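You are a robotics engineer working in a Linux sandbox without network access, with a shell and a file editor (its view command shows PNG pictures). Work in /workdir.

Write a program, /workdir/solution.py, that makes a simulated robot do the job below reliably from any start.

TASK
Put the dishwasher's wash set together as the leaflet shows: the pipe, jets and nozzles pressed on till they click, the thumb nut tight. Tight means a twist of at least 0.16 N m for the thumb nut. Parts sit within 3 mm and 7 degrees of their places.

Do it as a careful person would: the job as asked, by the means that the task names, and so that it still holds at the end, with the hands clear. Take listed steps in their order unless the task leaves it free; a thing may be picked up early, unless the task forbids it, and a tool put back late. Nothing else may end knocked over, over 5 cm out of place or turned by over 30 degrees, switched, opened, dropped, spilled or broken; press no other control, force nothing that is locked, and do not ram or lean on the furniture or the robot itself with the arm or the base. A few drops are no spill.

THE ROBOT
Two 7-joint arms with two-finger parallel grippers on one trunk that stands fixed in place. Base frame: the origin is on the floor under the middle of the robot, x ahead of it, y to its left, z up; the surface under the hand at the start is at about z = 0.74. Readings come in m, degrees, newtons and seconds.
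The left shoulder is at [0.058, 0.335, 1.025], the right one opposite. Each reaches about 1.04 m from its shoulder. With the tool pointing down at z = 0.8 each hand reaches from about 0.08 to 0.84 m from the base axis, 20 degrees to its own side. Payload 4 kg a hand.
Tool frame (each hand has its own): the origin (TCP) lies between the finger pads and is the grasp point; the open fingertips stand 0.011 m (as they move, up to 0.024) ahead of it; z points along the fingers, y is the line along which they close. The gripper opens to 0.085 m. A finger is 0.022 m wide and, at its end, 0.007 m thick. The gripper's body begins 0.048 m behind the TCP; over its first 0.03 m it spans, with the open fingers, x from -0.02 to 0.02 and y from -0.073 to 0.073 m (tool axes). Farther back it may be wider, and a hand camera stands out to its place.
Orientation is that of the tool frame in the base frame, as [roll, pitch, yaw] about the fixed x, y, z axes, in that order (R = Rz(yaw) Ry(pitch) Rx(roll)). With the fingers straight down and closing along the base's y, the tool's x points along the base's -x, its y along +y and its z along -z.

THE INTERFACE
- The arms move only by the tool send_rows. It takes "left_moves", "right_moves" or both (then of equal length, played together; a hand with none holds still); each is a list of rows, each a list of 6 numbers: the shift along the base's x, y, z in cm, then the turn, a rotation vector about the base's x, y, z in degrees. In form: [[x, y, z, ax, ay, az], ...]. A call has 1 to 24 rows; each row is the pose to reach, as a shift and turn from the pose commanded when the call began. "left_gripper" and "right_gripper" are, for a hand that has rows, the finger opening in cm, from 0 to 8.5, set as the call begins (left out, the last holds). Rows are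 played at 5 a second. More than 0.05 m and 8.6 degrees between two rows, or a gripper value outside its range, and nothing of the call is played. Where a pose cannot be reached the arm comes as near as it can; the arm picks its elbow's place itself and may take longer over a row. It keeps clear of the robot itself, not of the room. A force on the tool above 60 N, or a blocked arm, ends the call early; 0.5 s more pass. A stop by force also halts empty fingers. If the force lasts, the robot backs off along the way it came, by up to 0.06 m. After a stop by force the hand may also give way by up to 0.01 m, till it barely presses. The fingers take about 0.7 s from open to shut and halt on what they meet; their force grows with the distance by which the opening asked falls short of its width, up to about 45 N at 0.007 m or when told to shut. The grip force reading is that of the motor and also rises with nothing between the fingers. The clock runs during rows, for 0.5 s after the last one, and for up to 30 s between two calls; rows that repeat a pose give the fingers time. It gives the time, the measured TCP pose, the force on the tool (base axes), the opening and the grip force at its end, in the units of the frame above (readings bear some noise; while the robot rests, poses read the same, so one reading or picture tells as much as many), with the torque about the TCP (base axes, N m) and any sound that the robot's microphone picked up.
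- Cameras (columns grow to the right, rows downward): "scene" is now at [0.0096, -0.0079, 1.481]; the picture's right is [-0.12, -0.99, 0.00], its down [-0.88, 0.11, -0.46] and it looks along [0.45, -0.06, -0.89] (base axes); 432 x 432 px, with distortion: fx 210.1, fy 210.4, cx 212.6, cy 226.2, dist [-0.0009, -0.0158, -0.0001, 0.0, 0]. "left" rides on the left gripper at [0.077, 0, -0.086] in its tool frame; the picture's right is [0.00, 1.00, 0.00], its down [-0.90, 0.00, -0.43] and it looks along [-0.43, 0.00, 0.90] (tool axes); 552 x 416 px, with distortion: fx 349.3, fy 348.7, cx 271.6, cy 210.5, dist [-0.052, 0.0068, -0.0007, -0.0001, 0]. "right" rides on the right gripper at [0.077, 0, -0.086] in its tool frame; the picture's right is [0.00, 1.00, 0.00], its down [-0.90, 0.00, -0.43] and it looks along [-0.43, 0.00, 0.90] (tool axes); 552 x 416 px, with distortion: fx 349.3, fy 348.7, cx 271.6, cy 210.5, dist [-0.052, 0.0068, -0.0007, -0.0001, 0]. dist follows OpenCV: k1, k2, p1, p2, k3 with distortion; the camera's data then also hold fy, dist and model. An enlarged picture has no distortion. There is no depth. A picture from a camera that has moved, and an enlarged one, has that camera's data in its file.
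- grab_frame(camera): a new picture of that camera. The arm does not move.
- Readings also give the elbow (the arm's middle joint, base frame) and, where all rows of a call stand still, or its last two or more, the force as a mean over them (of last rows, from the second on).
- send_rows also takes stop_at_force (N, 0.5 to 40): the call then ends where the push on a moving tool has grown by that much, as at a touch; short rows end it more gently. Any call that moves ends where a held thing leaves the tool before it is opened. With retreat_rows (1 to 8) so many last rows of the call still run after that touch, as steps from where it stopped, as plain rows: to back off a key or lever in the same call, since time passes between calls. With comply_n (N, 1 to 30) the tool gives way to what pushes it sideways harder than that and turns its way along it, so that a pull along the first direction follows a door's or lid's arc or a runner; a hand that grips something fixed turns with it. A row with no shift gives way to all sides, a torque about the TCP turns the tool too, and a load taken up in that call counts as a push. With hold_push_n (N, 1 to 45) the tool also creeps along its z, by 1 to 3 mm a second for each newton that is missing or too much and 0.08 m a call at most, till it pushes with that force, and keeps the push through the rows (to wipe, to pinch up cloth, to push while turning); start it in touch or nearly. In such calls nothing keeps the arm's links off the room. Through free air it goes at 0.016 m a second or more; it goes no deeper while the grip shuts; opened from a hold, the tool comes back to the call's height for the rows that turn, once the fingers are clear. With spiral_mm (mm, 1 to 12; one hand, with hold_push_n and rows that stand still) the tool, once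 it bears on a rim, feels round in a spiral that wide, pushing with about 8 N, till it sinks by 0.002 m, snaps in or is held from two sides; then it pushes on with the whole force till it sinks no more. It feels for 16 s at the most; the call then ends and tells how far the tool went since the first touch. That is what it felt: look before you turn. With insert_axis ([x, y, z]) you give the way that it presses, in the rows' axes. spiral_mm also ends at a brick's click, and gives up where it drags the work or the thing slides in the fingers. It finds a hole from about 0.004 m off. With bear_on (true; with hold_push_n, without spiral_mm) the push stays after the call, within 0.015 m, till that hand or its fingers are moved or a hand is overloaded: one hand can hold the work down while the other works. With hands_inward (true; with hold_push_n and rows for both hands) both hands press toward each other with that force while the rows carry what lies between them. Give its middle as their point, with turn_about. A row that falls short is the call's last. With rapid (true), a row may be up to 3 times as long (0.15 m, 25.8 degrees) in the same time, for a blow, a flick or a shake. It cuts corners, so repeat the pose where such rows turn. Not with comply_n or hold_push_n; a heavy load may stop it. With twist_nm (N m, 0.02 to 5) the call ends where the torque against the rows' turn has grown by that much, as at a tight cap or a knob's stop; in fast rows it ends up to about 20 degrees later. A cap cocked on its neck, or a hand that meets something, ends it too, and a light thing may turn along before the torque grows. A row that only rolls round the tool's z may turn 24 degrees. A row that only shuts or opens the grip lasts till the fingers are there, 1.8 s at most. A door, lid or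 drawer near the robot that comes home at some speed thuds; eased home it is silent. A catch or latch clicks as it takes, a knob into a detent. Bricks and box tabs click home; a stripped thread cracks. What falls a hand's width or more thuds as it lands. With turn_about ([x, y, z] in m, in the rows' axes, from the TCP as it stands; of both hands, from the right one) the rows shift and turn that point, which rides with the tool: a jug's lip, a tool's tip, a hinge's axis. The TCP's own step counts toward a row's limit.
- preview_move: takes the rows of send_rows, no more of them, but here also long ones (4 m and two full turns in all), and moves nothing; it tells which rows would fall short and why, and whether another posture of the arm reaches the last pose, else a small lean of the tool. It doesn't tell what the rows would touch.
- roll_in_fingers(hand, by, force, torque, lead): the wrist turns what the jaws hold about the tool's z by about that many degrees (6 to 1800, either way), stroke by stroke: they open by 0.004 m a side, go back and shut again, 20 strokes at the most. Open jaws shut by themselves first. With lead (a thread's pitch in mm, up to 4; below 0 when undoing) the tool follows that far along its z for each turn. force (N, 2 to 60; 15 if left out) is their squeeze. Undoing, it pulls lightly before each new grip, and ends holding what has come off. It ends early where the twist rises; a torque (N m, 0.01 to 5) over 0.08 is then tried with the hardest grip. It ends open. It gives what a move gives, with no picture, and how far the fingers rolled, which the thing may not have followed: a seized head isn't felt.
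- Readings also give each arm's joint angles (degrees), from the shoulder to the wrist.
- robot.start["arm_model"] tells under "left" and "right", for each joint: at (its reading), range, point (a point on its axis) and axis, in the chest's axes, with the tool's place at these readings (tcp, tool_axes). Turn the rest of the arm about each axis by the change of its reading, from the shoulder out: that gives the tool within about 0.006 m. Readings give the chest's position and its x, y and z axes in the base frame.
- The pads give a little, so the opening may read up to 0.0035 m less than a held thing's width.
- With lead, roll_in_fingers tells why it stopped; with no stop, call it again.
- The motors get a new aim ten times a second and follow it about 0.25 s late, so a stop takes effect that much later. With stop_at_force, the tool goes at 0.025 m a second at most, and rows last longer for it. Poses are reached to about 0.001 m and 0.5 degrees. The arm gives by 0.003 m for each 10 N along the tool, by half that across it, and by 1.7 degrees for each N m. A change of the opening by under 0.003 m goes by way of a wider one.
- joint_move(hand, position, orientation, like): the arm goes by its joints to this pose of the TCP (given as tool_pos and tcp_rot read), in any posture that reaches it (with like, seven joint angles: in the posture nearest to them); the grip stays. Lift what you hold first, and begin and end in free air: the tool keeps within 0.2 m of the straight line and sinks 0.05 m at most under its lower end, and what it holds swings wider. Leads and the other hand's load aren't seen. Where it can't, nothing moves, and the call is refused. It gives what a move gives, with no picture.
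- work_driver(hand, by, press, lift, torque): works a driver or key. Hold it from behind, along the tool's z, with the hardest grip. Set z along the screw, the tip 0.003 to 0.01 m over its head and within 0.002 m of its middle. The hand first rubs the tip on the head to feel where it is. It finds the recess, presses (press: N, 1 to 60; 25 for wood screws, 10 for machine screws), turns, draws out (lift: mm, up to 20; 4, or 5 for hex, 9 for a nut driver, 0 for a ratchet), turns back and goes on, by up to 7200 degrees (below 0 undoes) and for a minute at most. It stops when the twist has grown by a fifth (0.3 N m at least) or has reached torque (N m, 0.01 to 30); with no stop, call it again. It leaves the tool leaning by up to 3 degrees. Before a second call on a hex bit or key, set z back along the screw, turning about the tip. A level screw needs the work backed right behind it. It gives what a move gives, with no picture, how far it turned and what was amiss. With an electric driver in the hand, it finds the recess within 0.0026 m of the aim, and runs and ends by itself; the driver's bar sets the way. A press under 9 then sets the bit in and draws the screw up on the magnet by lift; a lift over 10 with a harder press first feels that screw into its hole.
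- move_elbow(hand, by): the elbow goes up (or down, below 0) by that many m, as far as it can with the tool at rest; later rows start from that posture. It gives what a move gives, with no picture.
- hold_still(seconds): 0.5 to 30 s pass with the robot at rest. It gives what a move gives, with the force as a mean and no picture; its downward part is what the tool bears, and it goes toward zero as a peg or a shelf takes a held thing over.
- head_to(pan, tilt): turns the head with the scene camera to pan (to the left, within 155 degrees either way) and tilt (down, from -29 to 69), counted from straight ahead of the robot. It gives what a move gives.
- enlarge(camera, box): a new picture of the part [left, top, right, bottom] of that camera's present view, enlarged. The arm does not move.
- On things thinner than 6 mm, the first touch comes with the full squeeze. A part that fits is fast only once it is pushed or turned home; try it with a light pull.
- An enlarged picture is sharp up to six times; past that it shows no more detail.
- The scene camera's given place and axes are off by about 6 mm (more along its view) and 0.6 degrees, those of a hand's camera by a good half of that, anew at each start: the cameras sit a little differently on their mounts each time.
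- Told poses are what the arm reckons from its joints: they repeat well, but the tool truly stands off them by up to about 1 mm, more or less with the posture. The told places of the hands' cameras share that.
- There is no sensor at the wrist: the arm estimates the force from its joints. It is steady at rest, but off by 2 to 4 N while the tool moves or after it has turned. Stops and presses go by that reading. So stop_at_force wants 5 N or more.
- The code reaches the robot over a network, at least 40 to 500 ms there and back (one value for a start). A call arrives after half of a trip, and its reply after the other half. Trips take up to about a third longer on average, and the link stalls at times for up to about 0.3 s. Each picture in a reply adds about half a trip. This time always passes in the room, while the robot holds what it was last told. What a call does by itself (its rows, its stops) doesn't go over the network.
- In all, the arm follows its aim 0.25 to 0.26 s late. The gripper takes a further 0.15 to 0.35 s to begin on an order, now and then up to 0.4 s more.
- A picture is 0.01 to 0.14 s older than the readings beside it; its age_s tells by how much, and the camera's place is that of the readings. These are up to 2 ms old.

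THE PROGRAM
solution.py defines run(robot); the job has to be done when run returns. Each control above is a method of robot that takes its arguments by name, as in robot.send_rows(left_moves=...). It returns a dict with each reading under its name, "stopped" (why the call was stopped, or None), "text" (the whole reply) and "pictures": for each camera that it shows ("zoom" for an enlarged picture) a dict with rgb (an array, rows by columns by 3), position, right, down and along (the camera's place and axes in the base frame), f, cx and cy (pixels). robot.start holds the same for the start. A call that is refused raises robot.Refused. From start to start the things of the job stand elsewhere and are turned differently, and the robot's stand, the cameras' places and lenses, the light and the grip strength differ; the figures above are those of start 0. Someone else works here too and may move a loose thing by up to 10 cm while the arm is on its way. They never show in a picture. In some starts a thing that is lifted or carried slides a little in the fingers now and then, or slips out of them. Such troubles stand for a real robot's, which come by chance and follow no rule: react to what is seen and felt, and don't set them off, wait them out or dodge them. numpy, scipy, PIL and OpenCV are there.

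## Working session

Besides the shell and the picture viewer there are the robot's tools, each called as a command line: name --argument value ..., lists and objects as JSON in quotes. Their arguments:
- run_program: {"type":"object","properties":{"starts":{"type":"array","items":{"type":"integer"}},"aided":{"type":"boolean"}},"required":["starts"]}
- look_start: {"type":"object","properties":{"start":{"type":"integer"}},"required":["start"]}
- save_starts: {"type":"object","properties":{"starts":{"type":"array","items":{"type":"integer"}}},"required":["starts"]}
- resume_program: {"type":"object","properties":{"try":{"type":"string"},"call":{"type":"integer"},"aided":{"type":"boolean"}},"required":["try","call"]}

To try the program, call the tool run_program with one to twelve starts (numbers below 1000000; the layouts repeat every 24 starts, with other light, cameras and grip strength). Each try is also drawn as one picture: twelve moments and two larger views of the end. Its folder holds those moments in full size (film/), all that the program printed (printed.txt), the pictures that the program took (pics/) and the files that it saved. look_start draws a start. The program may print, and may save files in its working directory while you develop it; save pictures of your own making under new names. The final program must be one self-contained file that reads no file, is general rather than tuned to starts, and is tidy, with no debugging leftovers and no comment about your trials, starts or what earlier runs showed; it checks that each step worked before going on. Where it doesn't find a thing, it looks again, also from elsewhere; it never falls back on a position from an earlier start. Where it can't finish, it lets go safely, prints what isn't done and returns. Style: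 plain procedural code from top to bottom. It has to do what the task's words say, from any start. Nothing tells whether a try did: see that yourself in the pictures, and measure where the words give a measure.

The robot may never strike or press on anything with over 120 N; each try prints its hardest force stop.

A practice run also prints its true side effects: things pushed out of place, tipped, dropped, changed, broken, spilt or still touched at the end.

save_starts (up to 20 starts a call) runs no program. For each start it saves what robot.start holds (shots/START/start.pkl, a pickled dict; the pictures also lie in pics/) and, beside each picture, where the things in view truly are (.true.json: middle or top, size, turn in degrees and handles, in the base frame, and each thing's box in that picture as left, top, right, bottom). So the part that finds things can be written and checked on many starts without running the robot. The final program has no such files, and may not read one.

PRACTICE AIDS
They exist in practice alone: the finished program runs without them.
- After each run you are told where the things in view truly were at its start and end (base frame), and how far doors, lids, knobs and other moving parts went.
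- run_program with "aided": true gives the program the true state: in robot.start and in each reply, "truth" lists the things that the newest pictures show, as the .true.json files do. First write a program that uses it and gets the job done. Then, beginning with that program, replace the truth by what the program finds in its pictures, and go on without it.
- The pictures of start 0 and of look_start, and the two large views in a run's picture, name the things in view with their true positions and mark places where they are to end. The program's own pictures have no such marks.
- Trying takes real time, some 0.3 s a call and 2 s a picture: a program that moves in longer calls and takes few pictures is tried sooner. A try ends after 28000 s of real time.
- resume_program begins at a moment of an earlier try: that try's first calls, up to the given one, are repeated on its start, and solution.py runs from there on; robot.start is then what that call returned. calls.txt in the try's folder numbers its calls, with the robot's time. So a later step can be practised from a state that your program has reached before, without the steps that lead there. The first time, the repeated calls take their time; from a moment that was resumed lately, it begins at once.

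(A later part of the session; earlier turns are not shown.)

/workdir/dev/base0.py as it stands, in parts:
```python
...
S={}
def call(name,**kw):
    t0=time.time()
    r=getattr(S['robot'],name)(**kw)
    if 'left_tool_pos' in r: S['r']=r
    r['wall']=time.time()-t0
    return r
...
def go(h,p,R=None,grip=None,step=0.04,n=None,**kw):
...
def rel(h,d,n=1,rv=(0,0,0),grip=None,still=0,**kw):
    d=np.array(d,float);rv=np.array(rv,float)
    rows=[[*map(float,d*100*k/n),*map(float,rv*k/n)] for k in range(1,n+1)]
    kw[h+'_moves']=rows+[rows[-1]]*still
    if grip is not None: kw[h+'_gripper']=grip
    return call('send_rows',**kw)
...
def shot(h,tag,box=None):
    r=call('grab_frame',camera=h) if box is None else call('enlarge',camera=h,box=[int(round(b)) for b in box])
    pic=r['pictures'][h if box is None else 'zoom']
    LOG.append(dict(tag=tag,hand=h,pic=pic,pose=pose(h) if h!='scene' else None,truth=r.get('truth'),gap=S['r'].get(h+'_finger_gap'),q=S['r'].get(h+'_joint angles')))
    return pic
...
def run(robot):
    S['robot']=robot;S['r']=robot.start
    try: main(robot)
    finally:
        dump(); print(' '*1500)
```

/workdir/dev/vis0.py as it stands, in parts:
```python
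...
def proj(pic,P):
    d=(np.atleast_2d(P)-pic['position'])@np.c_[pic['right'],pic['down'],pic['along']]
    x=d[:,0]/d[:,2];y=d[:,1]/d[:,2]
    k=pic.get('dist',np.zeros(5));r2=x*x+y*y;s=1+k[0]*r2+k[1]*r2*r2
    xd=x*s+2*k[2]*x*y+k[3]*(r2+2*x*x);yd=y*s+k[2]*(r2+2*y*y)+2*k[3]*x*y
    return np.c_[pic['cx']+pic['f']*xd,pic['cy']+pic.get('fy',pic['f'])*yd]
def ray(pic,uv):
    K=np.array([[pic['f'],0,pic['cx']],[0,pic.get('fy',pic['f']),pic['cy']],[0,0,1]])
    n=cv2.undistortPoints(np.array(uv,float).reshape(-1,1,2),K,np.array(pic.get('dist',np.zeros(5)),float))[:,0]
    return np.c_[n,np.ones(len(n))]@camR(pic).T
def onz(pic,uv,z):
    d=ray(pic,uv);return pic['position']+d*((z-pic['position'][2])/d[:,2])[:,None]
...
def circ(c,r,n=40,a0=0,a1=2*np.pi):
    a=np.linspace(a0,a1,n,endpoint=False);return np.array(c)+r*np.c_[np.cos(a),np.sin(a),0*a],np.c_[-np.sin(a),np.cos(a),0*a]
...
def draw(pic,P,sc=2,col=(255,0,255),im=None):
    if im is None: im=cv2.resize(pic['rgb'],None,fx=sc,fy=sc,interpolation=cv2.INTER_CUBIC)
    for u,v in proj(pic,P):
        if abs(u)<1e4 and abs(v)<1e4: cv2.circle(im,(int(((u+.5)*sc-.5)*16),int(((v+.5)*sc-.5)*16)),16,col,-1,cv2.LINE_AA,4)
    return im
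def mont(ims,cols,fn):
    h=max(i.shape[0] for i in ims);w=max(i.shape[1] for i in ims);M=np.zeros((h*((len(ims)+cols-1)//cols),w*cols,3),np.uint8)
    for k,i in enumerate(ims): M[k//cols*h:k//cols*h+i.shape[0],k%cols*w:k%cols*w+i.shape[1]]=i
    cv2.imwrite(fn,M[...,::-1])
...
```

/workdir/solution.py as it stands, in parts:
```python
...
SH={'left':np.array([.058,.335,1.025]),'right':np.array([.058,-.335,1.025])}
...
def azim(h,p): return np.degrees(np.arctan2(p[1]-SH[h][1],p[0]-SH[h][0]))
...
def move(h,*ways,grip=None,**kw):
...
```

```bash
cd /workdir
cat > dev/e5.py <<'E'
def main(robot):
    pan=robot.start['head pan, tilt'][0];c=.55*np.array([np.cos(np.radians(pan)),np.sin(np.radians(pan))])
    for h,s in (('left',1),('right',-1)):
        a=azim(h,c)+75*s;p=SH[h]+[.29*np.cos(np.radians(a)),.29*np.sin(np.radians(a)),.08]
        q7=S['r'][h+'_joint angles'][6]*-s
        r=move(h,(p,a+np.sign(q7)*90,0));print(h,r[h+'_joint angles'],r['stopped'])
    pic=shot('scene','full');im=cv2.GaussianBlur(pic['rgb'].astype(np.float32)+4,(0,0),1.5)
    g=np.log(im[...,1]/im[...,0]);m=((g>.17)&(np.log(im[...,1]/im[...,2])>.05)).astype(np.uint8)
    n,lab,st,_=cv2.connectedComponentsWithStats(cv2.morphologyEx(m,cv2.MORPH_OPEN,np.ones((5,5))));k=1+np.argmax(st[1:,4])
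    hull=np.zeros_like(m);cv2.fillConvexPoly(hull,cv2.convexHull(cv2.findNonZero((lab==k).astype(np.uint8))),1)
    x,y,w,hh=st[k,:4];nx=int(np.ceil(w/128));ny=int(np.ceil(hh/128))
    for j in range(ny):
        for i in range(nx):
            u=np.clip(x+w/2+(i-nx/2)*128-3,0,432-134);v=np.clip(y+hh+4-(j+1)*128-3,0,432-134)
            if hull[int(v):int(v)+134,int(u):int(u)+134].sum()>50: shot('scene','tile',[u,v,u+134,v+134])
    if abs(pan+6.9)<.05:
        h='right';c=pic['position']
        p=np.array([.5,-.2,1.25]);az=np.degrees(np.arctan2(-.2,.5))
        move(h,(p,az+90,0));call('head_to',pan=az,tilt=10);
        shot('scene','side',[116,116,336,336]);shot('scene','side2',[156,196,276,316])
        move(h,(p,az,0));shot('scene','front',[156,196,276,316]);rel(h,[0,0,0],grip=3.2);shot('scene','front',[156,196,276,316])
E
cat dev/base[0123].py dev/e5.py > solution.py; sed -i "s/print(' '\*1500)/pass/" solution.py dev/base0.py
```

```text
(no output)
```

run_program --starts '[0,1,3,4,6,8,10,11]' --aided true

```text
start 0: the program ran to its end; ended at 19 s after 17 calls; force stops 0; side effects: none; picture: runs/008_start0/film.png
truly, at the start (base frame, m): sump plate middle [0.498, -0.111, 0.844], turned -90.0 degrees; filter basket middle [0.679, -0.126, 0.768], turned -176.0 degrees; filter basket middle [0.487, -0.365, 0.768], turned -169.0 degrees; bearing ring middle [0.679, 0.341, 0.745], turned 35.0 degrees; wash arm middle [0.482, 0.126, 0.752], turned 4.0 degrees; spacer middle [0.624, 0.229, 0.752], turned -45.0 degrees; rinse arm middle [0.327, -0.196, 0.75], turned -83.0 degrees; overflow pipe middle [0.568, -0.559, 0.771], turned -72.0 degrees; wash jet middle [0.576, 0.314, 0.748], turned 61.0 degrees; wash jet middle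 [0.366, 0.289, 0.748], turned -11.0 degrees; wash jet middle [0.635, 0.053, 0.748], turned 53.0 degrees; wash jet middle [0.417, 0.223, 0.748], turned 112.0 degrees; rinse nozzle middle [0.715, -0.289, 0.748], turned 48.0 degrees; rinse nozzle middle [0.549, -0.462, 0.748], turned 30.0 degrees; rinse nozzle middle [0.406, -0.448, 0.748], turned 10.0 degrees; rinse nozzle middle [0.544, -0.306, 0.748], turned 75.0 degrees
truly, at the end (base frame, m): sump plate middle [0.498, -0.111, 0.844], turned -90.0 degrees; filter basket middle [0.679, -0.126, 0.768], turned -176.0 degrees; filter basket middle [0.487, -0.365, 0.768], turned -169.0 degrees; bearing ring middle [0.679, 0.341, 0.745], turned 35.0 degrees; wash arm middle [0.482, 0.126, 0.752], turned 4.0 degrees; spacer middle [0.624, 0.229, 0.752], turned -45.0 degrees; rinse arm middle [0.327, -0.196, 0.75], turned -83.0 degrees; overflow pipe middle [0.568, -0.559, 0.771], turned -72.0 degrees; wash jet middle [0.576, 0.314, 0.748], turned 61.0 degrees; wash jet middle [0.366, 0.289, 0.748], turned -11.0 degrees; wash jet middle [0.635, 0.053, 0.748], turned 53.0 degrees; wash jet middle [0.417, 0.223, 0.748], turned 112.0 degrees; rinse nozzle middle [0.715, -0.289, 0.748], turned 48.0 degrees; rinse nozzle middle [0.549, -0.462, 0.748], turned 30.0 degrees; rinse nozzle middle [0.406, -0.448, 0.748], turned 10.0 degrees; rinse nozzle middle [0.544, -0.306, 0.748], turned 75.0 degrees
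left [-63.9, -2.5, -25.4, 97.9, -0.8, 84.3, 92.9] None
right [-114.9, -3.7, -61.8, 97.1, -3.6, 84.5, 97.1] None

start 1: the program ran to its end; ended at 10 s after 7 calls; force stops 0; side effects: none; picture: runs/008_start1/film.png
truly, at the start (base frame, m): sump plate middle [0.463, 0.462, 0.844], turned 165.0 degrees; filter basket middle [0.424, 0.727, 0.768], turned 148.0 degrees; filter basket middle [0.427, 0.244, 0.768], turned 135.0 degrees; bearing ring middle [0.549, 0.755, 0.745], turned -40.0 degrees; wash arm middle [0.374, 0.644, 0.752], turned 3.0 degrees; rinse arm middle [0.39, 0.157, 0.75], turned -178.0 degrees; overflow pipe middle [0.493, -0.006, 0.771], turned -8.0 degrees; wash jet middle [0.469, 0.857, 0.748], turned 8.0 degrees; rinse nozzle middle [0.61, 0.291, 0.748], turned -52.0 degrees; rinse nozzle middle [0.602, 0.24, 0.748], turned 122.0 degrees; rinse nozzle middle [0.354, 0.282, 0.748], turned 141.0 degrees; rinse nozzle middle [0.46, -0.096, 0.748], turned -15.0 degrees; thumb nut middle [0.302, 0.021, 0.748], turned 62.0 degrees
truly, at the end (base frame, m): sump plate middle [0.463, 0.462, 0.844], turned 165.0 degrees; filter basket middle [0.424, 0.727, 0.768], turned 148.0 degrees; filter basket middle [0.427, 0.244, 0.768], turned 135.0 degrees; bearing ring middle [0.549, 0.755, 0.745], turned -40.0 degrees; wash arm middle [0.374, 0.644, 0.752], turned 3.0 degrees; spacer middle [0.337, 0.914, 0.752], turned 141.0 degrees; rinse arm middle [0.39, 0.157, 0.75], turned -178.0 degrees; overflow pipe middle [0.493, -0.006, 0.771], turned -8.0 degrees; wash jet middle [0.469, 0.857, 0.748], turned 8.0 degrees; rinse nozzle middle [0.61, 0.291, 0.748], turned -52.0 degrees; rinse nozzle middle [0.602, 0.24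, 0.748], turned 122.0 degrees; rinse nozzle middle [0.354, 0.282, 0.748], turned 141.0 degrees; thumb nut middle [0.302, 0.021, 0.748], turned 62.0 degrees
left [-14.2, -6.8, 51.5, 99.5, 5.1, 84.6, -95.5] None
right [15.5, -4.9, 31.3, 99.7, 2.4, 84.4, 88.1] None

start 3: the program ran to its end; ended at 10 s after 4 calls; force stops 0; side effects: none; picture: runs/008_start3/film.png
truly, at the start (base frame, m): sump plate middle [0.698, 0.031, 0.844], turned -88.0 degrees; filter basket middle [0.499, 0.074, 0.768], turned -87.0 degrees; filter basket middle [0.54, -0.317, 0.768], turned -159.0 degrees; bearing ring middle [0.676, 0.452, 0.745], turned -150.0 degrees; wash arm middle [0.635, 0.322, 0.752], turned 6.0 degrees; spacer middle [0.646, 0.548, 0.752], turned 171.0 degrees; rinse arm middle [0.549, -0.186, 0.75], turned 4.0 degrees; overflow pipe middle [0.858, -0.182, 0.771], turned -130.0 degrees; wash jet middle [0.507, 0.443, 0.748], turned -166.0 degrees; wash jet middle [0.393, 0.148, 0.748], turned -124.0 degrees; wash jet middle [0.603, 0.452, 0.748], turned 110.0 degrees; wash jet middle [0.623, 0.231, 0.748], turned 148.0 degrees; rinse nozzle middle [0.484, -0.079, 0.748], turned -17.0 degrees; rinse nozzle middle [0.364, -0.297, 0.748], turned 152.0 degrees; rinse nozzle middle [0.627, -0.356, 0.748], turned 139.0 degrees; rinse nozzle middle [0.499, -0.389, 0.748], turned 52.0 degrees
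truly, at the end (base frame, m): sump plate middle [0.698, 0.031, 0.844], turned -88.0 degrees; filter basket middle [0.499, 0.074, 0.768], turned -87.0 degrees; filter basket middle [0.54, -0.317, 0.768], turned -159.0 degrees; bearing ring middle [0.676, 0.452, 0.745], turned -150.0 degrees; wash arm middle [0.635, 0.322, 0.752], turned 6.0 degrees; spacer middle [0.646, 0.548, 0.752], turned 171.0 degrees; rinse arm middle [0.549, -0.186, 0.75], turned 4.0 degrees; overflow pipe middle [0.858, -0.182, 0.771], turned -130.0 degrees; wash jet middle [0.507, 0.443, 0.748], turned -166.0 degrees; wash jet middle [0.393, 0.148, 0.748], turned -124.0 degrees; wash jet middle [0.603, 0.452, 0.748], turned 110.0 degrees; wash jet middle [0.623, 0.231, 0.748], turned 148.0 degrees; rinse nozzle middle [0.484, -0.079, 0.748], turned -17.0 degrees; thumb nut middle [0.38, -0.054, 0.748], turned 96.0 degrees
left [-49.2, -2.8, -3.9, 98.3, -0.3, 84.4, 91.7] None
right [-47.4, -2.5, -7.4, 98.2, -0.4, 84.6, 91.9] None

start 4: the program ran to its end; ended at 13 s after 9 calls; force stops 0; side effects: none; picture: runs/008_start4/film.png
truly, at the start (base frame, m): sump plate middle [0.42, -0.054, 0.844], turned -90.0 degrees; filter basket middle [0.618, 0.087, 0.768], turned 39.0 degrees; filter basket middle [0.608, -0.159, 0.768], turned -106.0 degrees; bearing ring middle [0.388, 0.327, 0.745], turned -59.0 degrees; wash arm middle [0.517, 0.305, 0.752], turned -96.0 degrees; spacer middle [0.299, 0.209, 0.752], turned -80.0 degrees; rinse arm middle [0.774, -0.276, 0.75], turned 158.0 degrees; overflow pipe middle [0.406, -0.476, 0.771], turned 27.0 degrees; wash jet middle [0.313, 0.155, 0.748], turned 8.0 degrees; wash jet middle [0.296, 0.322, 0.748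], turned -15.0 degrees; wash jet middle [0.435, 0.264, 0.748], turned -55.0 degrees; wash jet middle [0.422, 0.172, 0.748], turned 117.0 degrees; rinse nozzle middle [0.415, -0.355, 0.748], turned 84.0 degrees; rinse nozzle middle [0.291, -0.501, 0.748], turned 54.0 degrees; rinse nozzle middle [0.334, -0.248, 0.748], turned -31.0 degrees; rinse nozzle middle [0.3, -0.3, 0.748], turned 39.0 degrees
truly, at the end (base frame, m): sump plate middle [0.42, -0.054, 0.844], turned -90.0 degrees; filter basket middle [0.618, 0.087, 0.768], turned 39.0 degrees; filter basket middle [0.608, -0.159, 0.768], turned -106.0 degrees; bearing ring middle [0.388, 0.327, 0.745], turned -59.0 degrees; wash arm middle [0.517, 0.305, 0.752], turned -96.0 degrees; spacer middle [0.299, 0.209, 0.752], turned -80.0 degrees; rinse arm middle [0.774, -0.276, 0.75], turned 158.0 degrees; overflow pipe middle [0.406, -0.476, 0.771], turned 27.0 degrees; wash jet middle [0.313, 0.155, 0.748], turned 8.0 degrees; wash jet middle [0.296, 0.322, 0.748], turned -15.0 degrees; wash jet middle [0.435, 0.264, 0.748], turned -55.0 degrees; wash jet middle [0.422, 0.172, 0.748], turned 117.0 degrees; rinse nozzle middle [0.291, -0.501, 0.748], turned 54.0 degrees; thumb nut middle [0.393, -0.275, 0.748], turned -162.0 degrees
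left [-28.6, -3.2, 8.5, 98.7, 0.6, 84.5, 90.5] None
right [-102.2, -2.6, -51.8, 97.1, -2.5, 84.6, 95.4] None

start 6: the program ran to its end; ended at 12 s after 9 calls; force stops 0; side effects: none; picture: runs/008_start6/film.png
truly, at the start (base frame, m): sump plate middle [0.588, -0.107, 0.844], turned -90.0 degrees; filter basket middle [0.667, 0.3, 0.768], turned 56.0 degrees; filter basket middle [0.727, -0.551, 0.768], turned -113.0 degrees; bearing ring middle [0.619, 0.402, 0.745], turned 50.0 degrees; wash arm middle [0.716, 0.124, 0.752], turned -10.0 degrees; spacer middle [0.466, 0.205, 0.752], turned -172.0 degrees; rinse arm middle [0.548, -0.32, 0.75], turned -178.0 degrees; overflow pipe middle [0.669, -0.429, 0.771], turned 40.0 degrees; wash jet middle [0.83, 0.291, 0.748], turned -172.0 degrees; wash jet middle [0.824, 0.218, 0.748], turned -137.0 degrees; wash jet middle [0.74, 0.211, 0.748], turned -127.0 degrees; rinse nozzle middle [0.757, -0.215, 0.748], turned -146.0 degrees; rinse nozzle middle [0.424, -0.037, 0.748], turned -109.0 degrees; rinse nozzle middle [0.587, -0.377, 0.748], turned -116.0 degrees; rinse nozzle middle [0.744, -0.328, 0.748], turned 46.0 degrees; thumb nut middle [0.427, -0.377, 0.748], turned -114.0 degrees
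truly, at the end (base frame, m): sump plate middle [0.588, -0.107, 0.844], turned -90.0 degrees; filter basket middle [0.667, 0.3, 0.768], turned 56.0 degrees; filter basket middle [0.727, -0.551, 0.768], turned -113.0 degrees; bearing ring middle [0.619, 0.402, 0.745], turned 50.0 degrees; wash arm middle [0.716, 0.124, 0.752], turned -10.0 degrees; spacer middle [0.466, 0.205, 0.752], turned -172.0 degrees; rinse arm middle [0.548, -0.32, 0.75], turned -178.0 degrees; overflow pipe middle [0.669, -0.429, 0.771], turned 40.0 degrees; wash jet middle [0.83, 0.291, 0.748], turned -172.0 degrees; wash jet middle [0.824, 0.218, 0.748], turned -137.0 degrees; wash jet middle [0.74, 0.211, 0.748], turned -127.0 degrees; rinse nozzle middle [0.757, -0.215, 0.748], turned -146.0 degrees; rinse nozzle middle [0.424, -0.037, 0.748], turned -109.0 degrees; rinse nozzle middle [0.744, -0.328, 0.748], turned 46.0 degrees; thumb nut middle [0.427, -0.377, 0.748], turned -114.0 degrees
left [-24.4, -3.2, 12.3, 98.8, 0.7, 84.5, 90.1] None
right [-117.8, -4.4, -64.5, 97.2, -4.0, 84.5, 98.1] None

start 8: the program ran to its end; ended at 12 s after 9 calls; force stops 0; side effects: none; picture: runs/008_start8/film.png
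truly, at the start (base frame, m): sump plate middle [0.54, 0.16, 0.844], turned -90.0 degrees; filter basket middle [0.618, 0.455, 0.768], turned 105.0 degrees; filter basket middle [0.748, 0.152, 0.768], turned 75.0 degrees; bearing ring middle [0.675, 0.267, 0.745], turned -67.0 degrees; wash arm middle [0.393, 0.468, 0.752], turned 89.0 degrees; spacer middle [0.536, 0.462, 0.752], turned 141.0 degrees; rinse arm middle [0.612, -0.061, 0.75], turned -8.0 degrees; overflow pipe middle [0.43, -0.077, 0.771], turned 152.0 degrees; wash jet middle [0.587, 0.625, 0.748], turned 128.0 degrees; wash jet middle [0.68, 0.147, 0.748], turned 104.0 degrees; wash jet middle [0.564, 0.359, 0.748], turned -109.0 degrees; wash jet middle [0.677, 0.377, 0.748], turned -1.0 degrees; rinse nozzle middle [0.779, 0.086, 0.748], turned 94.0 degrees; rinse nozzle middle [0.483, -0.328, 0.748], turned -161.0 degrees; rinse nozzle middle [0.399, -0.269, 0.748], turned -67.0 degrees; rinse nozzle middle [0.822, -0.146, 0.748], turned -25.0 degrees
truly, at the end (base frame, m): sump plate middle [0.54, 0.16, 0.844], turned -90.0 degrees; filter basket middle [0.618, 0.455, 0.768], turned 105.0 degrees; filter basket middle [0.748, 0.152, 0.768], turned 75.0 degrees; bearing ring middle [0.675, 0.267, 0.745], turned -67.0 degrees; wash arm middle [0.393, 0.468, 0.752], turned 89.0 degrees; spacer middle [0.536, 0.462, 0.752], turned 141.0 degrees; rinse arm middle [0.612, -0.061, 0.75], turned -8.0 degrees; overflow pipe middle [0.43, -0.077, 0.771], turned 152.0 degrees; wash jet middle [0.587, 0.625, 0.748], turned 128.0 degrees; wash jet middle [0.68, 0.147, 0.748], turned 104.0 degrees; wash jet middle [0.564, 0.359, 0.748], turned -109.0 degrees; wash jet middle [0.677, 0.377, 0.748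], turned -1.0 degrees; rinse nozzle middle [0.822, -0.146, 0.748], turned -25.0 degrees; thumb nut middle [0.493, -0.179, 0.748], turned 75.0 degrees
left [-123.9, -4.2, -65.2, 97.0, -4.1, 84.6, 98.2] None
right [2.6, -4.4, 33.0, 99.3, 2.3, 84.7, 88.2] None

start 10: the program crashed; ended at 7 s after 3 calls; force stops 0; side effects: none; picture: runs/008_start10/film.png
truly, at the start (base frame, m): sump plate middle [0.485, -0.452, 0.844], turned 49.0 degrees; filter basket middle [0.641, -0.539, 0.768], turned 38.0 degrees; bearing ring middle [0.851, -0.28, 0.745], turned -53.0 degrees; wash arm middle [0.669, -0.315, 0.752], turned -40.0 degrees; spacer middle [0.949, -0.266, 0.752], turned -40.0 degrees; rinse arm middle [0.449, -0.7, 0.75], turned -136.0 degrees; overflow pipe middle [0.242, -0.646, 0.771], turned 16.0 degrees; wash jet middle [0.823, -0.101, 0.748], turned -90.0 degrees; wash jet middle [0.686, -0.196, 0.748], turned -130.0 degrees; wash jet middle [0.656, -0.124, 0.748], turned 113.0 degrees; wash jet middle [0.751, -0.309, 0.748], turned -88.0 degrees; rinse nozzle middle [0.368, -0.653, 0.748], turned -121.0 degrees; rinse nozzle middle [0.473, -0.739, 0.748], turned -90.0 degrees; rinse nozzle middle [0.32, -0.433, 0.748], turned 139.0 degrees; thumb nut middle [0.314, -0.605, 0.748], turned -30.0 degrees
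truly, at the end (base frame, m): sump plate middle [0.485, -0.452, 0.844], turned 49.0 degrees; filter basket middle [0.641, -0.539, 0.768], turned 38.0 degrees; filter basket middle [0.126, -0.861, 0.768], turned -74.0 degrees; bearing ring middle [0.851, -0.28, 0.745], turned -53.0 degrees; wash arm middle [0.669, -0.315, 0.752], turned -40.0 degrees; spacer middle [0.949, -0.266, 0.752], turned -40.0 degrees; rinse arm middle [0.449, -0.7, 0.75], turned -136.0 degrees; overflow pipe middle [0.242, -0.646, 0.771], turned 16.0 degrees; wash jet middle [0.823, -0.101, 0.748], turned -90.0 degrees; wash jet middle [0.686, -0.196, 0.748], turned -130.0 degrees; wash jet middle [0.656, -0.124, 0.748], turned 113.0 degrees; rinse nozzle middle [0.368, -0.653, 0.748], turned -121.0 degrees; rinse nozzle middle [0.473, -0.739, 0.748], turned -90.0 degrees; rinse nozzle middle [0.193, -0.599, 0.748], turned 115.0 degrees; rinse nozzle middle [0.32, -0.433, 0.748], turned 139.0 degrees; thumb nut middle [0.314, -0.605, 0.748], turned -30.0 degrees
left [16.0, -4.3, 25.9, 99.4, 1.6, 84.6, 89.3] None
right [-14.5, -8.9, 59.7, 99.6, 7.9, 84.7, -99.4] None
Traceback (most recent call last):
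  File "solution.py", line 61, in run
    try: main(robot)
         ~~~~^^^^^^^
  File "solution.py", line 149, in main
    n,lab,st,_=cv2.connectedComponentsWithStats(cv2.morphologyEx(m,cv2.MORPH_OPEN,np.ones((5,5))));k=1+np.argmax(st[1:,4])
                                                                                                       ~~~~~~~~~^^^^^^^^^^
ValueError: attempt to get argmax of an empty sequence

start 11: the program ran to its end; ended at 6 s after 9 calls; force stops 0; side effects: none; picture: runs/008_start11/film.png
truly, at the start (base frame, m): sump plate middle [0.591, 0.398, 0.844], turned 159.0 degrees; filter basket middle [0.634, 0.801, 0.768], turned 43.0 degrees; filter basket middle [0.77, 0.021, 0.768], turned 150.0 degrees; bearing ring middle [0.491, 0.85, 0.745], turned -177.0 degrees; wash arm middle [0.523, 0.6, 0.752], turned -4.0 degrees; spacer middle [0.479, 0.734, 0.752], turned 135.0 degrees; rinse arm middle [0.522, 0.089, 0.75], turned -11.0 degrees; overflow pipe middle [0.665, -0.116, 0.771], turned 61.0 degrees; wash jet middle [0.411, 0.763, 0.748], turned 152.0 degrees; wash jet middle [0.39, 0.693, 0.748], turned 50.0 degrees; wash jet middle [0.646, 0.727, 0.748], turned -74.0 degrees; wash jet middle [0.75, 0.657, 0.748], turned -62.0 degrees; rinse nozzle middle [0.427, 0.013, 0.748], turned 72.0 degrees; rinse nozzle middle [0.629, 0.19, 0.748], turned -80.0 degrees; rinse nozzle middle [0.604, -0.047, 0.748], turned 147.0 degrees; thumb nut middle [0.823, 0.178, 0.748], turned 57.0 degrees
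truly, at the end (base frame, m): sump plate middle [0.591, 0.398, 0.844], turned 159.0 degrees; filter basket middle [0.634, 0.801, 0.768], turned 43.0 degrees; filter basket middle [0.77, 0.021, 0.768], turned 150.0 degrees; bearing ring middle [0.491, 0.85, 0.745], turned -177.0 degrees; wash arm middle [0.523, 0.6, 0.752], turned -4.0 degrees; spacer middle [0.479, 0.734, 0.752], turned 135.0 degrees; rinse arm middle [0.522, 0.089, 0.75], turned -11.0 degrees; overflow pipe middle [0.665, -0.116, 0.771], turned 61.0 degrees; wash jet middle [0.411, 0.763, 0.748], turned 152.0 degrees; wash jet middle [0.39, 0.693, 0.748], turned 50.0 degrees; wash jet middle [0.646, 0.727, 0.748], turned -74.0 degrees; wash jet middle [0.75, 0.657, 0.748], turned -62.0 degrees; rinse nozzle middle [0.629, 0.19, 0.748], turned -80.0 degrees; thumb nut middle [0.823, 0.178, 0.748], turned 57.0 degrees
left [-84.3, -2.2, -20.1, 97.8, -0.8, 84.3, -87.6] None
right [10.5, -4.4, 31.9, 99.3, 2.3, 84.7, 88.3] None
```

```bash
cd /workdir; ls -d --full-time -l runs/*
```

```text
drwxr-xr-x 4 agent agent 4096 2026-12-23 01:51:23.255360462 +0000 runs/001_start0
drwxr-xr-x 4 agent agent 4096 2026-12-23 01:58:46.947340537 +0000 runs/003_start0
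drwxr-xr-x 4 agent agent 4096 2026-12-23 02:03:53.815326756 +0000 runs/004_start0
drwxr-xr-x 4 agent agent 4096 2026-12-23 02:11:03.211307472 +0000 runs/005_start0
drwxr-xr-x 4 agent agent 4096 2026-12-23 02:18:26.307287573 +0000 runs/006_start0
drwxr-xr-x 4 agent agent 4096 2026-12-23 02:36:25.499239108 +0000 runs/007_start0
drwxr-xr-x 4 agent agent 4096 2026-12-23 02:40:28.843228179 +0000 runs/008_start0
drwxr-xr-x 4 agent agent 4096 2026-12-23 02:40:51.935227142 +0000 runs/008_start1
drwxr-xr-x 4 agent agent 4096 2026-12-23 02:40:07.207229151 +0000 runs/008_start10
drwxr-xr-x 4 agent agent 4096 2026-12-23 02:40:46.983227365 +0000 runs/008_start11
drwxr-xr-x 4 agent agent 4096 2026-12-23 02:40:10.471229004 +0000 runs/008_start3
drwxr-xr-x 4 agent agent 4096 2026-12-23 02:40:51.023227183 +0000 runs/008_start4
drwxr-xr-x 4 agent agent 4096 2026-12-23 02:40:50.563227204 +0000 runs/008_start6
drwxr-xr-x 4 agent agent 4096 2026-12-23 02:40:16.015228755 +0000 runs/008_start8
```

```bash
cd /workdir; cat > dev/m6.py <<'E'
from vis0 import *
import json
for s in range(12):
    st=pickle.load(open(f'shots/{s}/start.pkl','rb'));t=json.load(open(f'shots/{s}/pics/000_scene.true.json'))['things'][0]
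    R=Rot.from_euler('z',t['yaw'],degrees=True).as_matrix();c=np.r_[t['centre'][:2],0];o=[]
    for cam,pic in st['pictures'].items():
        def col(P):
            uv=proj(pic,P).astype(int);H,W=pic['rgb'].shape[:2];k=(uv>=0).all(1)&(uv[:,0]<W)&(uv[:,1]<(H if cam=='scene' else 270))
            if k.sum()<8: return np.full(3,np.nan)
            v=pic['rgb'][uv[k,1],uv[k,0]]+1.;return np.median(np.c_[np.log(v[:,0]/v[:,1]),np.log(v[:,2]/v[:,1]),v[:,1]],0)
        g=np.random.rand(300,3)-.5;a=col(c+(g*[.3,.16,0])@R.T+[0,0,.789]);b=col(circ(c+[0,0,.74],.24,100)[0])
        o.append('%s tab %.2f %.2f %3.0f plate-tab %.2f %.2f %3.0f'%(cam[0],*b,*(a-b)[:2],a[2]))
    print(s,' | '.join(o))
L=pickle.load(open('runs/008_start0/log.pkl','rb'));ims=[]
for l in L[-4:]:
    p,R=l['pose'] if l['pose'] else (None,None)
    az=np.degrees(np.arctan2(-.2,.5));p=np.array([.5,-.2,1.25]);e=np.array([-np.sin(np.radians(az)),np.cos(np.radians(az)),0])
    G=np.array([p+e*a+[0,0,b] for a in np.arange(-.12,.121,.02) for b in np.arange(-.02,.34,.02)])
    im=draw(l['pic'],G,1.6);im=np.clip((im/255.)**.6*255,0,255).astype(np.uint8);draw(l['pic'],circ(p,.002)[0],1.6,(255,255,0),im);ims.append(im)
mont(ims,2,'/tmp/a.png')
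E
python3 dev/m6.py
```

```text
0 s tab -0.22 -0.22  86 plate-tab 0.21 0.12 121 | r tab -0.22 -0.22 108 plate-tab 0.22 0.12 126 | l tab -0.09 -0.11  94 plate-tab 0.07 0.04 124
1 s tab -0.17 -0.22 116 plate-tab 0.21 0.12 146 | r tab -0.19 -0.21 126 plate-tab 0.22 0.13 154 | l tab -0.20 -0.22 118 plate-tab 0.21 0.14 153
2 s tab -0.18 -0.23 100 plate-tab 0.23 0.13 129 | r tab -0.20 -0.18 112 plate-tab 0.22 0.11 128 | l tab -0.22 -0.17 130 plate-tab 0.23 0.12 162
3 s tab -0.14 -0.26 108 plate-tab 0.21 0.11 138 | r tab -0.19 -0.25 114 plate-tab 0.21 0.13 135 | l tab -0.18 -0.29 117 plate-tab 0.20 0.13 145
4 s tab -0.18 -0.21 106 plate-tab 0.21 0.12 133 | r tab -0.23 -0.20 124 plate-tab 0.21 0.12 149 | l tab -0.20 -0.21  95 plate-tab 0.22 0.13 125
5 s tab -0.20 -0.22 100 plate-tab 0.19 0.14 146 | r tab -0.22 -0.22 124 plate-tab 0.22 0.14 145 | l tab -0.24 -0.19 121 plate-tab 0.22 0.15 153
6 s tab -0.20 -0.17  70 plate-tab 0.21 0.12  91 | r tab -0.19 -0.18  72 plate-tab 0.19 0.13 121 | l tab 0.01 -0.16  84 plate-tab 0.02 0.12 121
7 s tab -0.20 -0.26 111 plate-tab 0.22 0.13 139 | r tab -0.18 -0.25 133 plate-tab 0.22 0.12 144 | l tab -0.19 -0.23 116 plate-tab 0.22 0.13 136
8 s tab -0.18 -0.29  96 plate-tab 0.21 0.13 135 | r tab -0.08 -0.26 108 plate-tab 0.14 0.14 151 | l tab -0.19 -0.23 112 plate-tab 0.22 0.13 139
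9 s tab -0.18 -0.15 111 plate-tab 0.19 0.12 139 | r tab 0.04 -0.25 113 plate-tab -0.01 0.20 143 | l tab -0.07 -0.13 114 plate-tab 0.04 0.12 139
10 s tab -0.06 -0.30 110 plate-tab 0.15 0.14 153 | r tab -0.13 -0.26 124 plate-tab 0.16 0.15 172 | l tab 0.34 -0.42  85 plate-tab -0.29 0.29 178
11 s tab -0.20 -0.16 131 plate-tab 0.21 0.11 160 | r tab -0.20 -0.17 149 plate-tab 0.23 0.13 160 | l tab -0.24 -0.14 153 plate-tab nan nan nan
```

View /tmp/a.png

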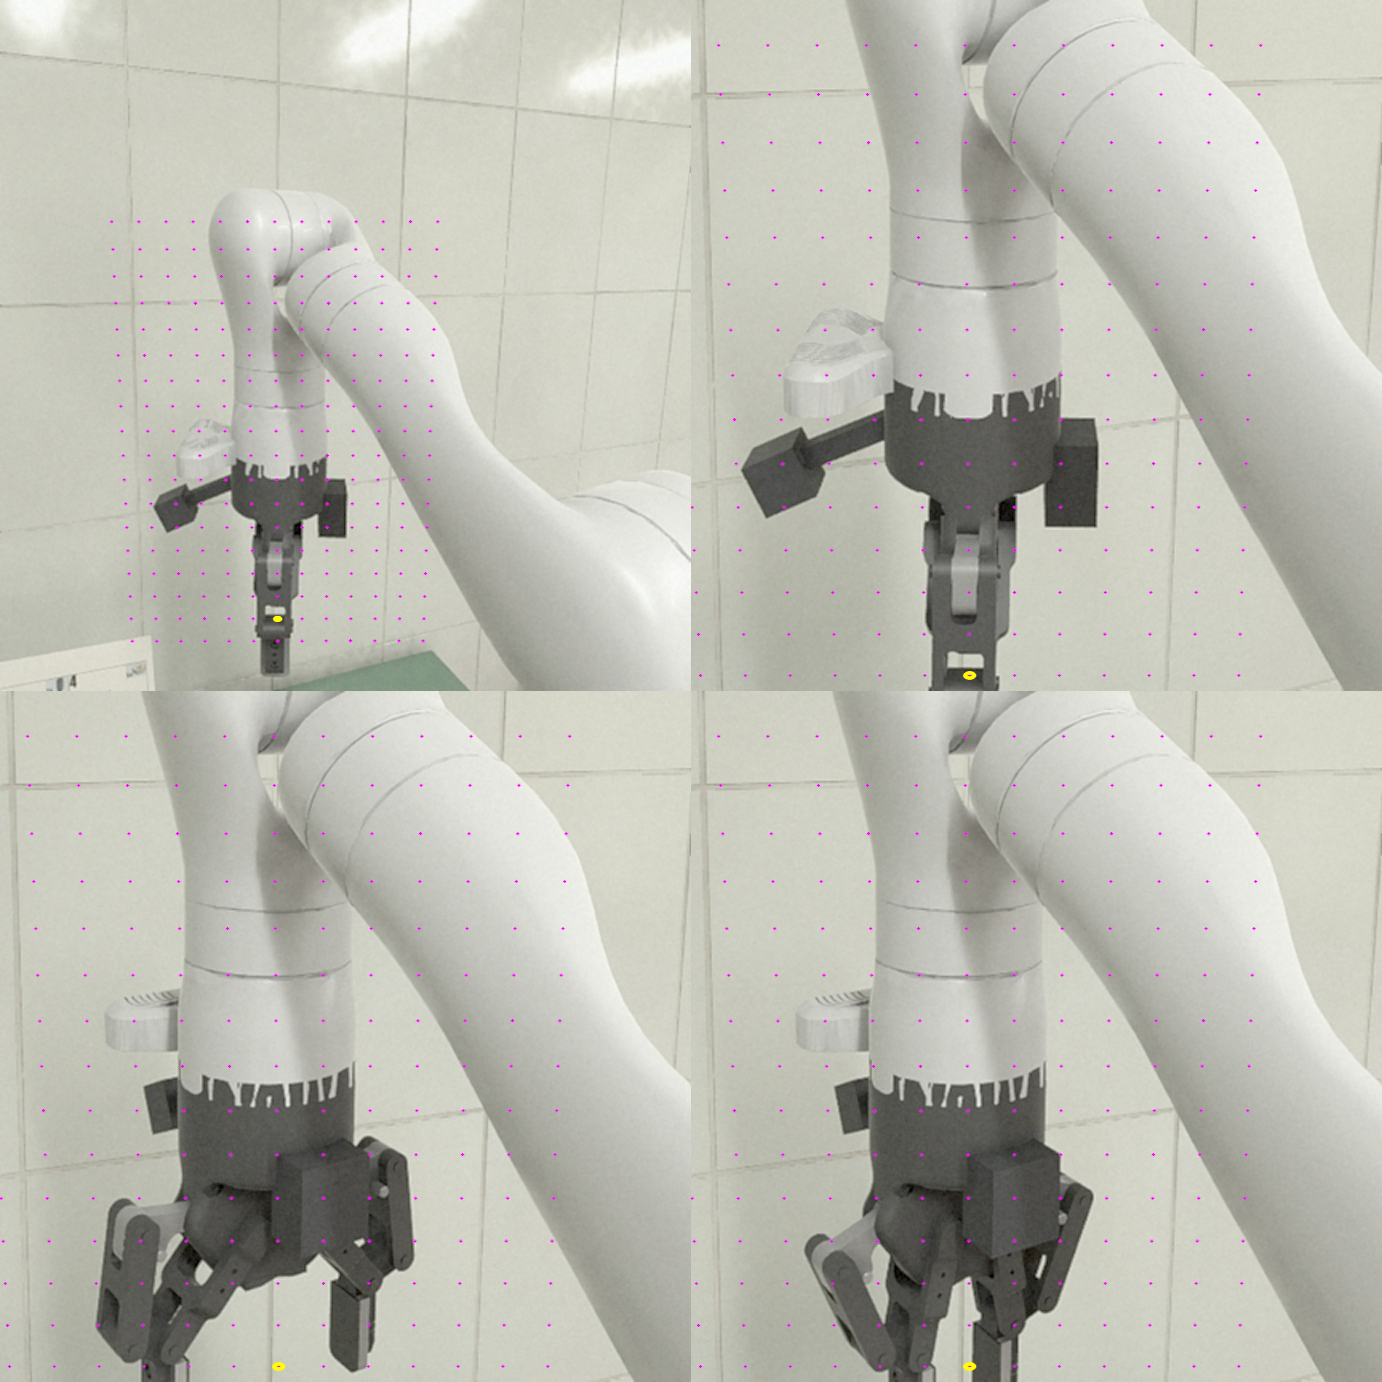

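```bash
cd /workdir; cat > dev/m7.py <<'E'
from m4 import *
import json
from PIL import Image
pic=json.load(open('runs/001_start0/pics/001_zoom.json'));pic={k:np.array(v) for k,v in pic.items()}
b=onz(pic,np.array([(87,446),(473,433)])/1.2,.74);print(b,np.linalg.norm(b[0]-b[1]))
d=b[1]-b[0];d/=np.linalg.norm(d)
for p,uv in zip(b,np.array([(17,113),(478,102)])/1.2):
    r=ray(pic,uv)[0];t=((p-pic['position'])@d)/(r@d);print(pic['position']+t*r-p)
r=ray(pic,np.array([(17,113),(478,102)])/1.2)
for z in (1.0,1.03,1.06,1.09):
    t=onz(pic,np.array([(17,113),(478,102)])/1.2,z);print(z,np.linalg.norm(t[0]-t[1]),(t-b).ravel())
st=pickle.load(open('shots/0/start.pkl','rb'));p=st['pictures']['scene']
print('table',onz(p,[(45,264),(383,233),(338,118)],.74))
E
python3 dev/m7.py; cat runs/008_start0/calls.txt | tail -9
```

```text
[[ 0.7635  0.2713  0.74  ]
 [ 0.7318 -0.152   0.74  ]] 0.42446464285514707
[ 0.1618 -0.0121  0.2571]
[ 0.1306 -0.0098  0.2732]
1.0 0.42496378036769605 [ 0.1563 -0.0137  0.26    0.1546 -0.0141  0.26  ]
1.03 0.39845876288114546 [ 0.0995 -0.0303  0.29    0.0999 -0.0042  0.29  ]
1.06 0.3719537453945947 [ 0.0427 -0.0469  0.32    0.0453  0.0056  0.32  ]
1.09 0.345448727908044 [-0.014  -0.0634  0.35   -0.0094  0.0155  0.35  ]
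table [[ 0.3078  0.5735  0.74  ]
 [ 0.2782 -0.7153  0.74  ]
 [ 0.9635 -0.8111  0.74  ]]
9 9.2 s enlarge
10 13.3 s send_rows
11 15.0 s head_to
12 15.1 s enlarge
13 15.2 s enlarge
14 17.5 s send_rows
15 17.6 s enlarge
16 19.3 s send_rows
17 19.4 s enlarge
```

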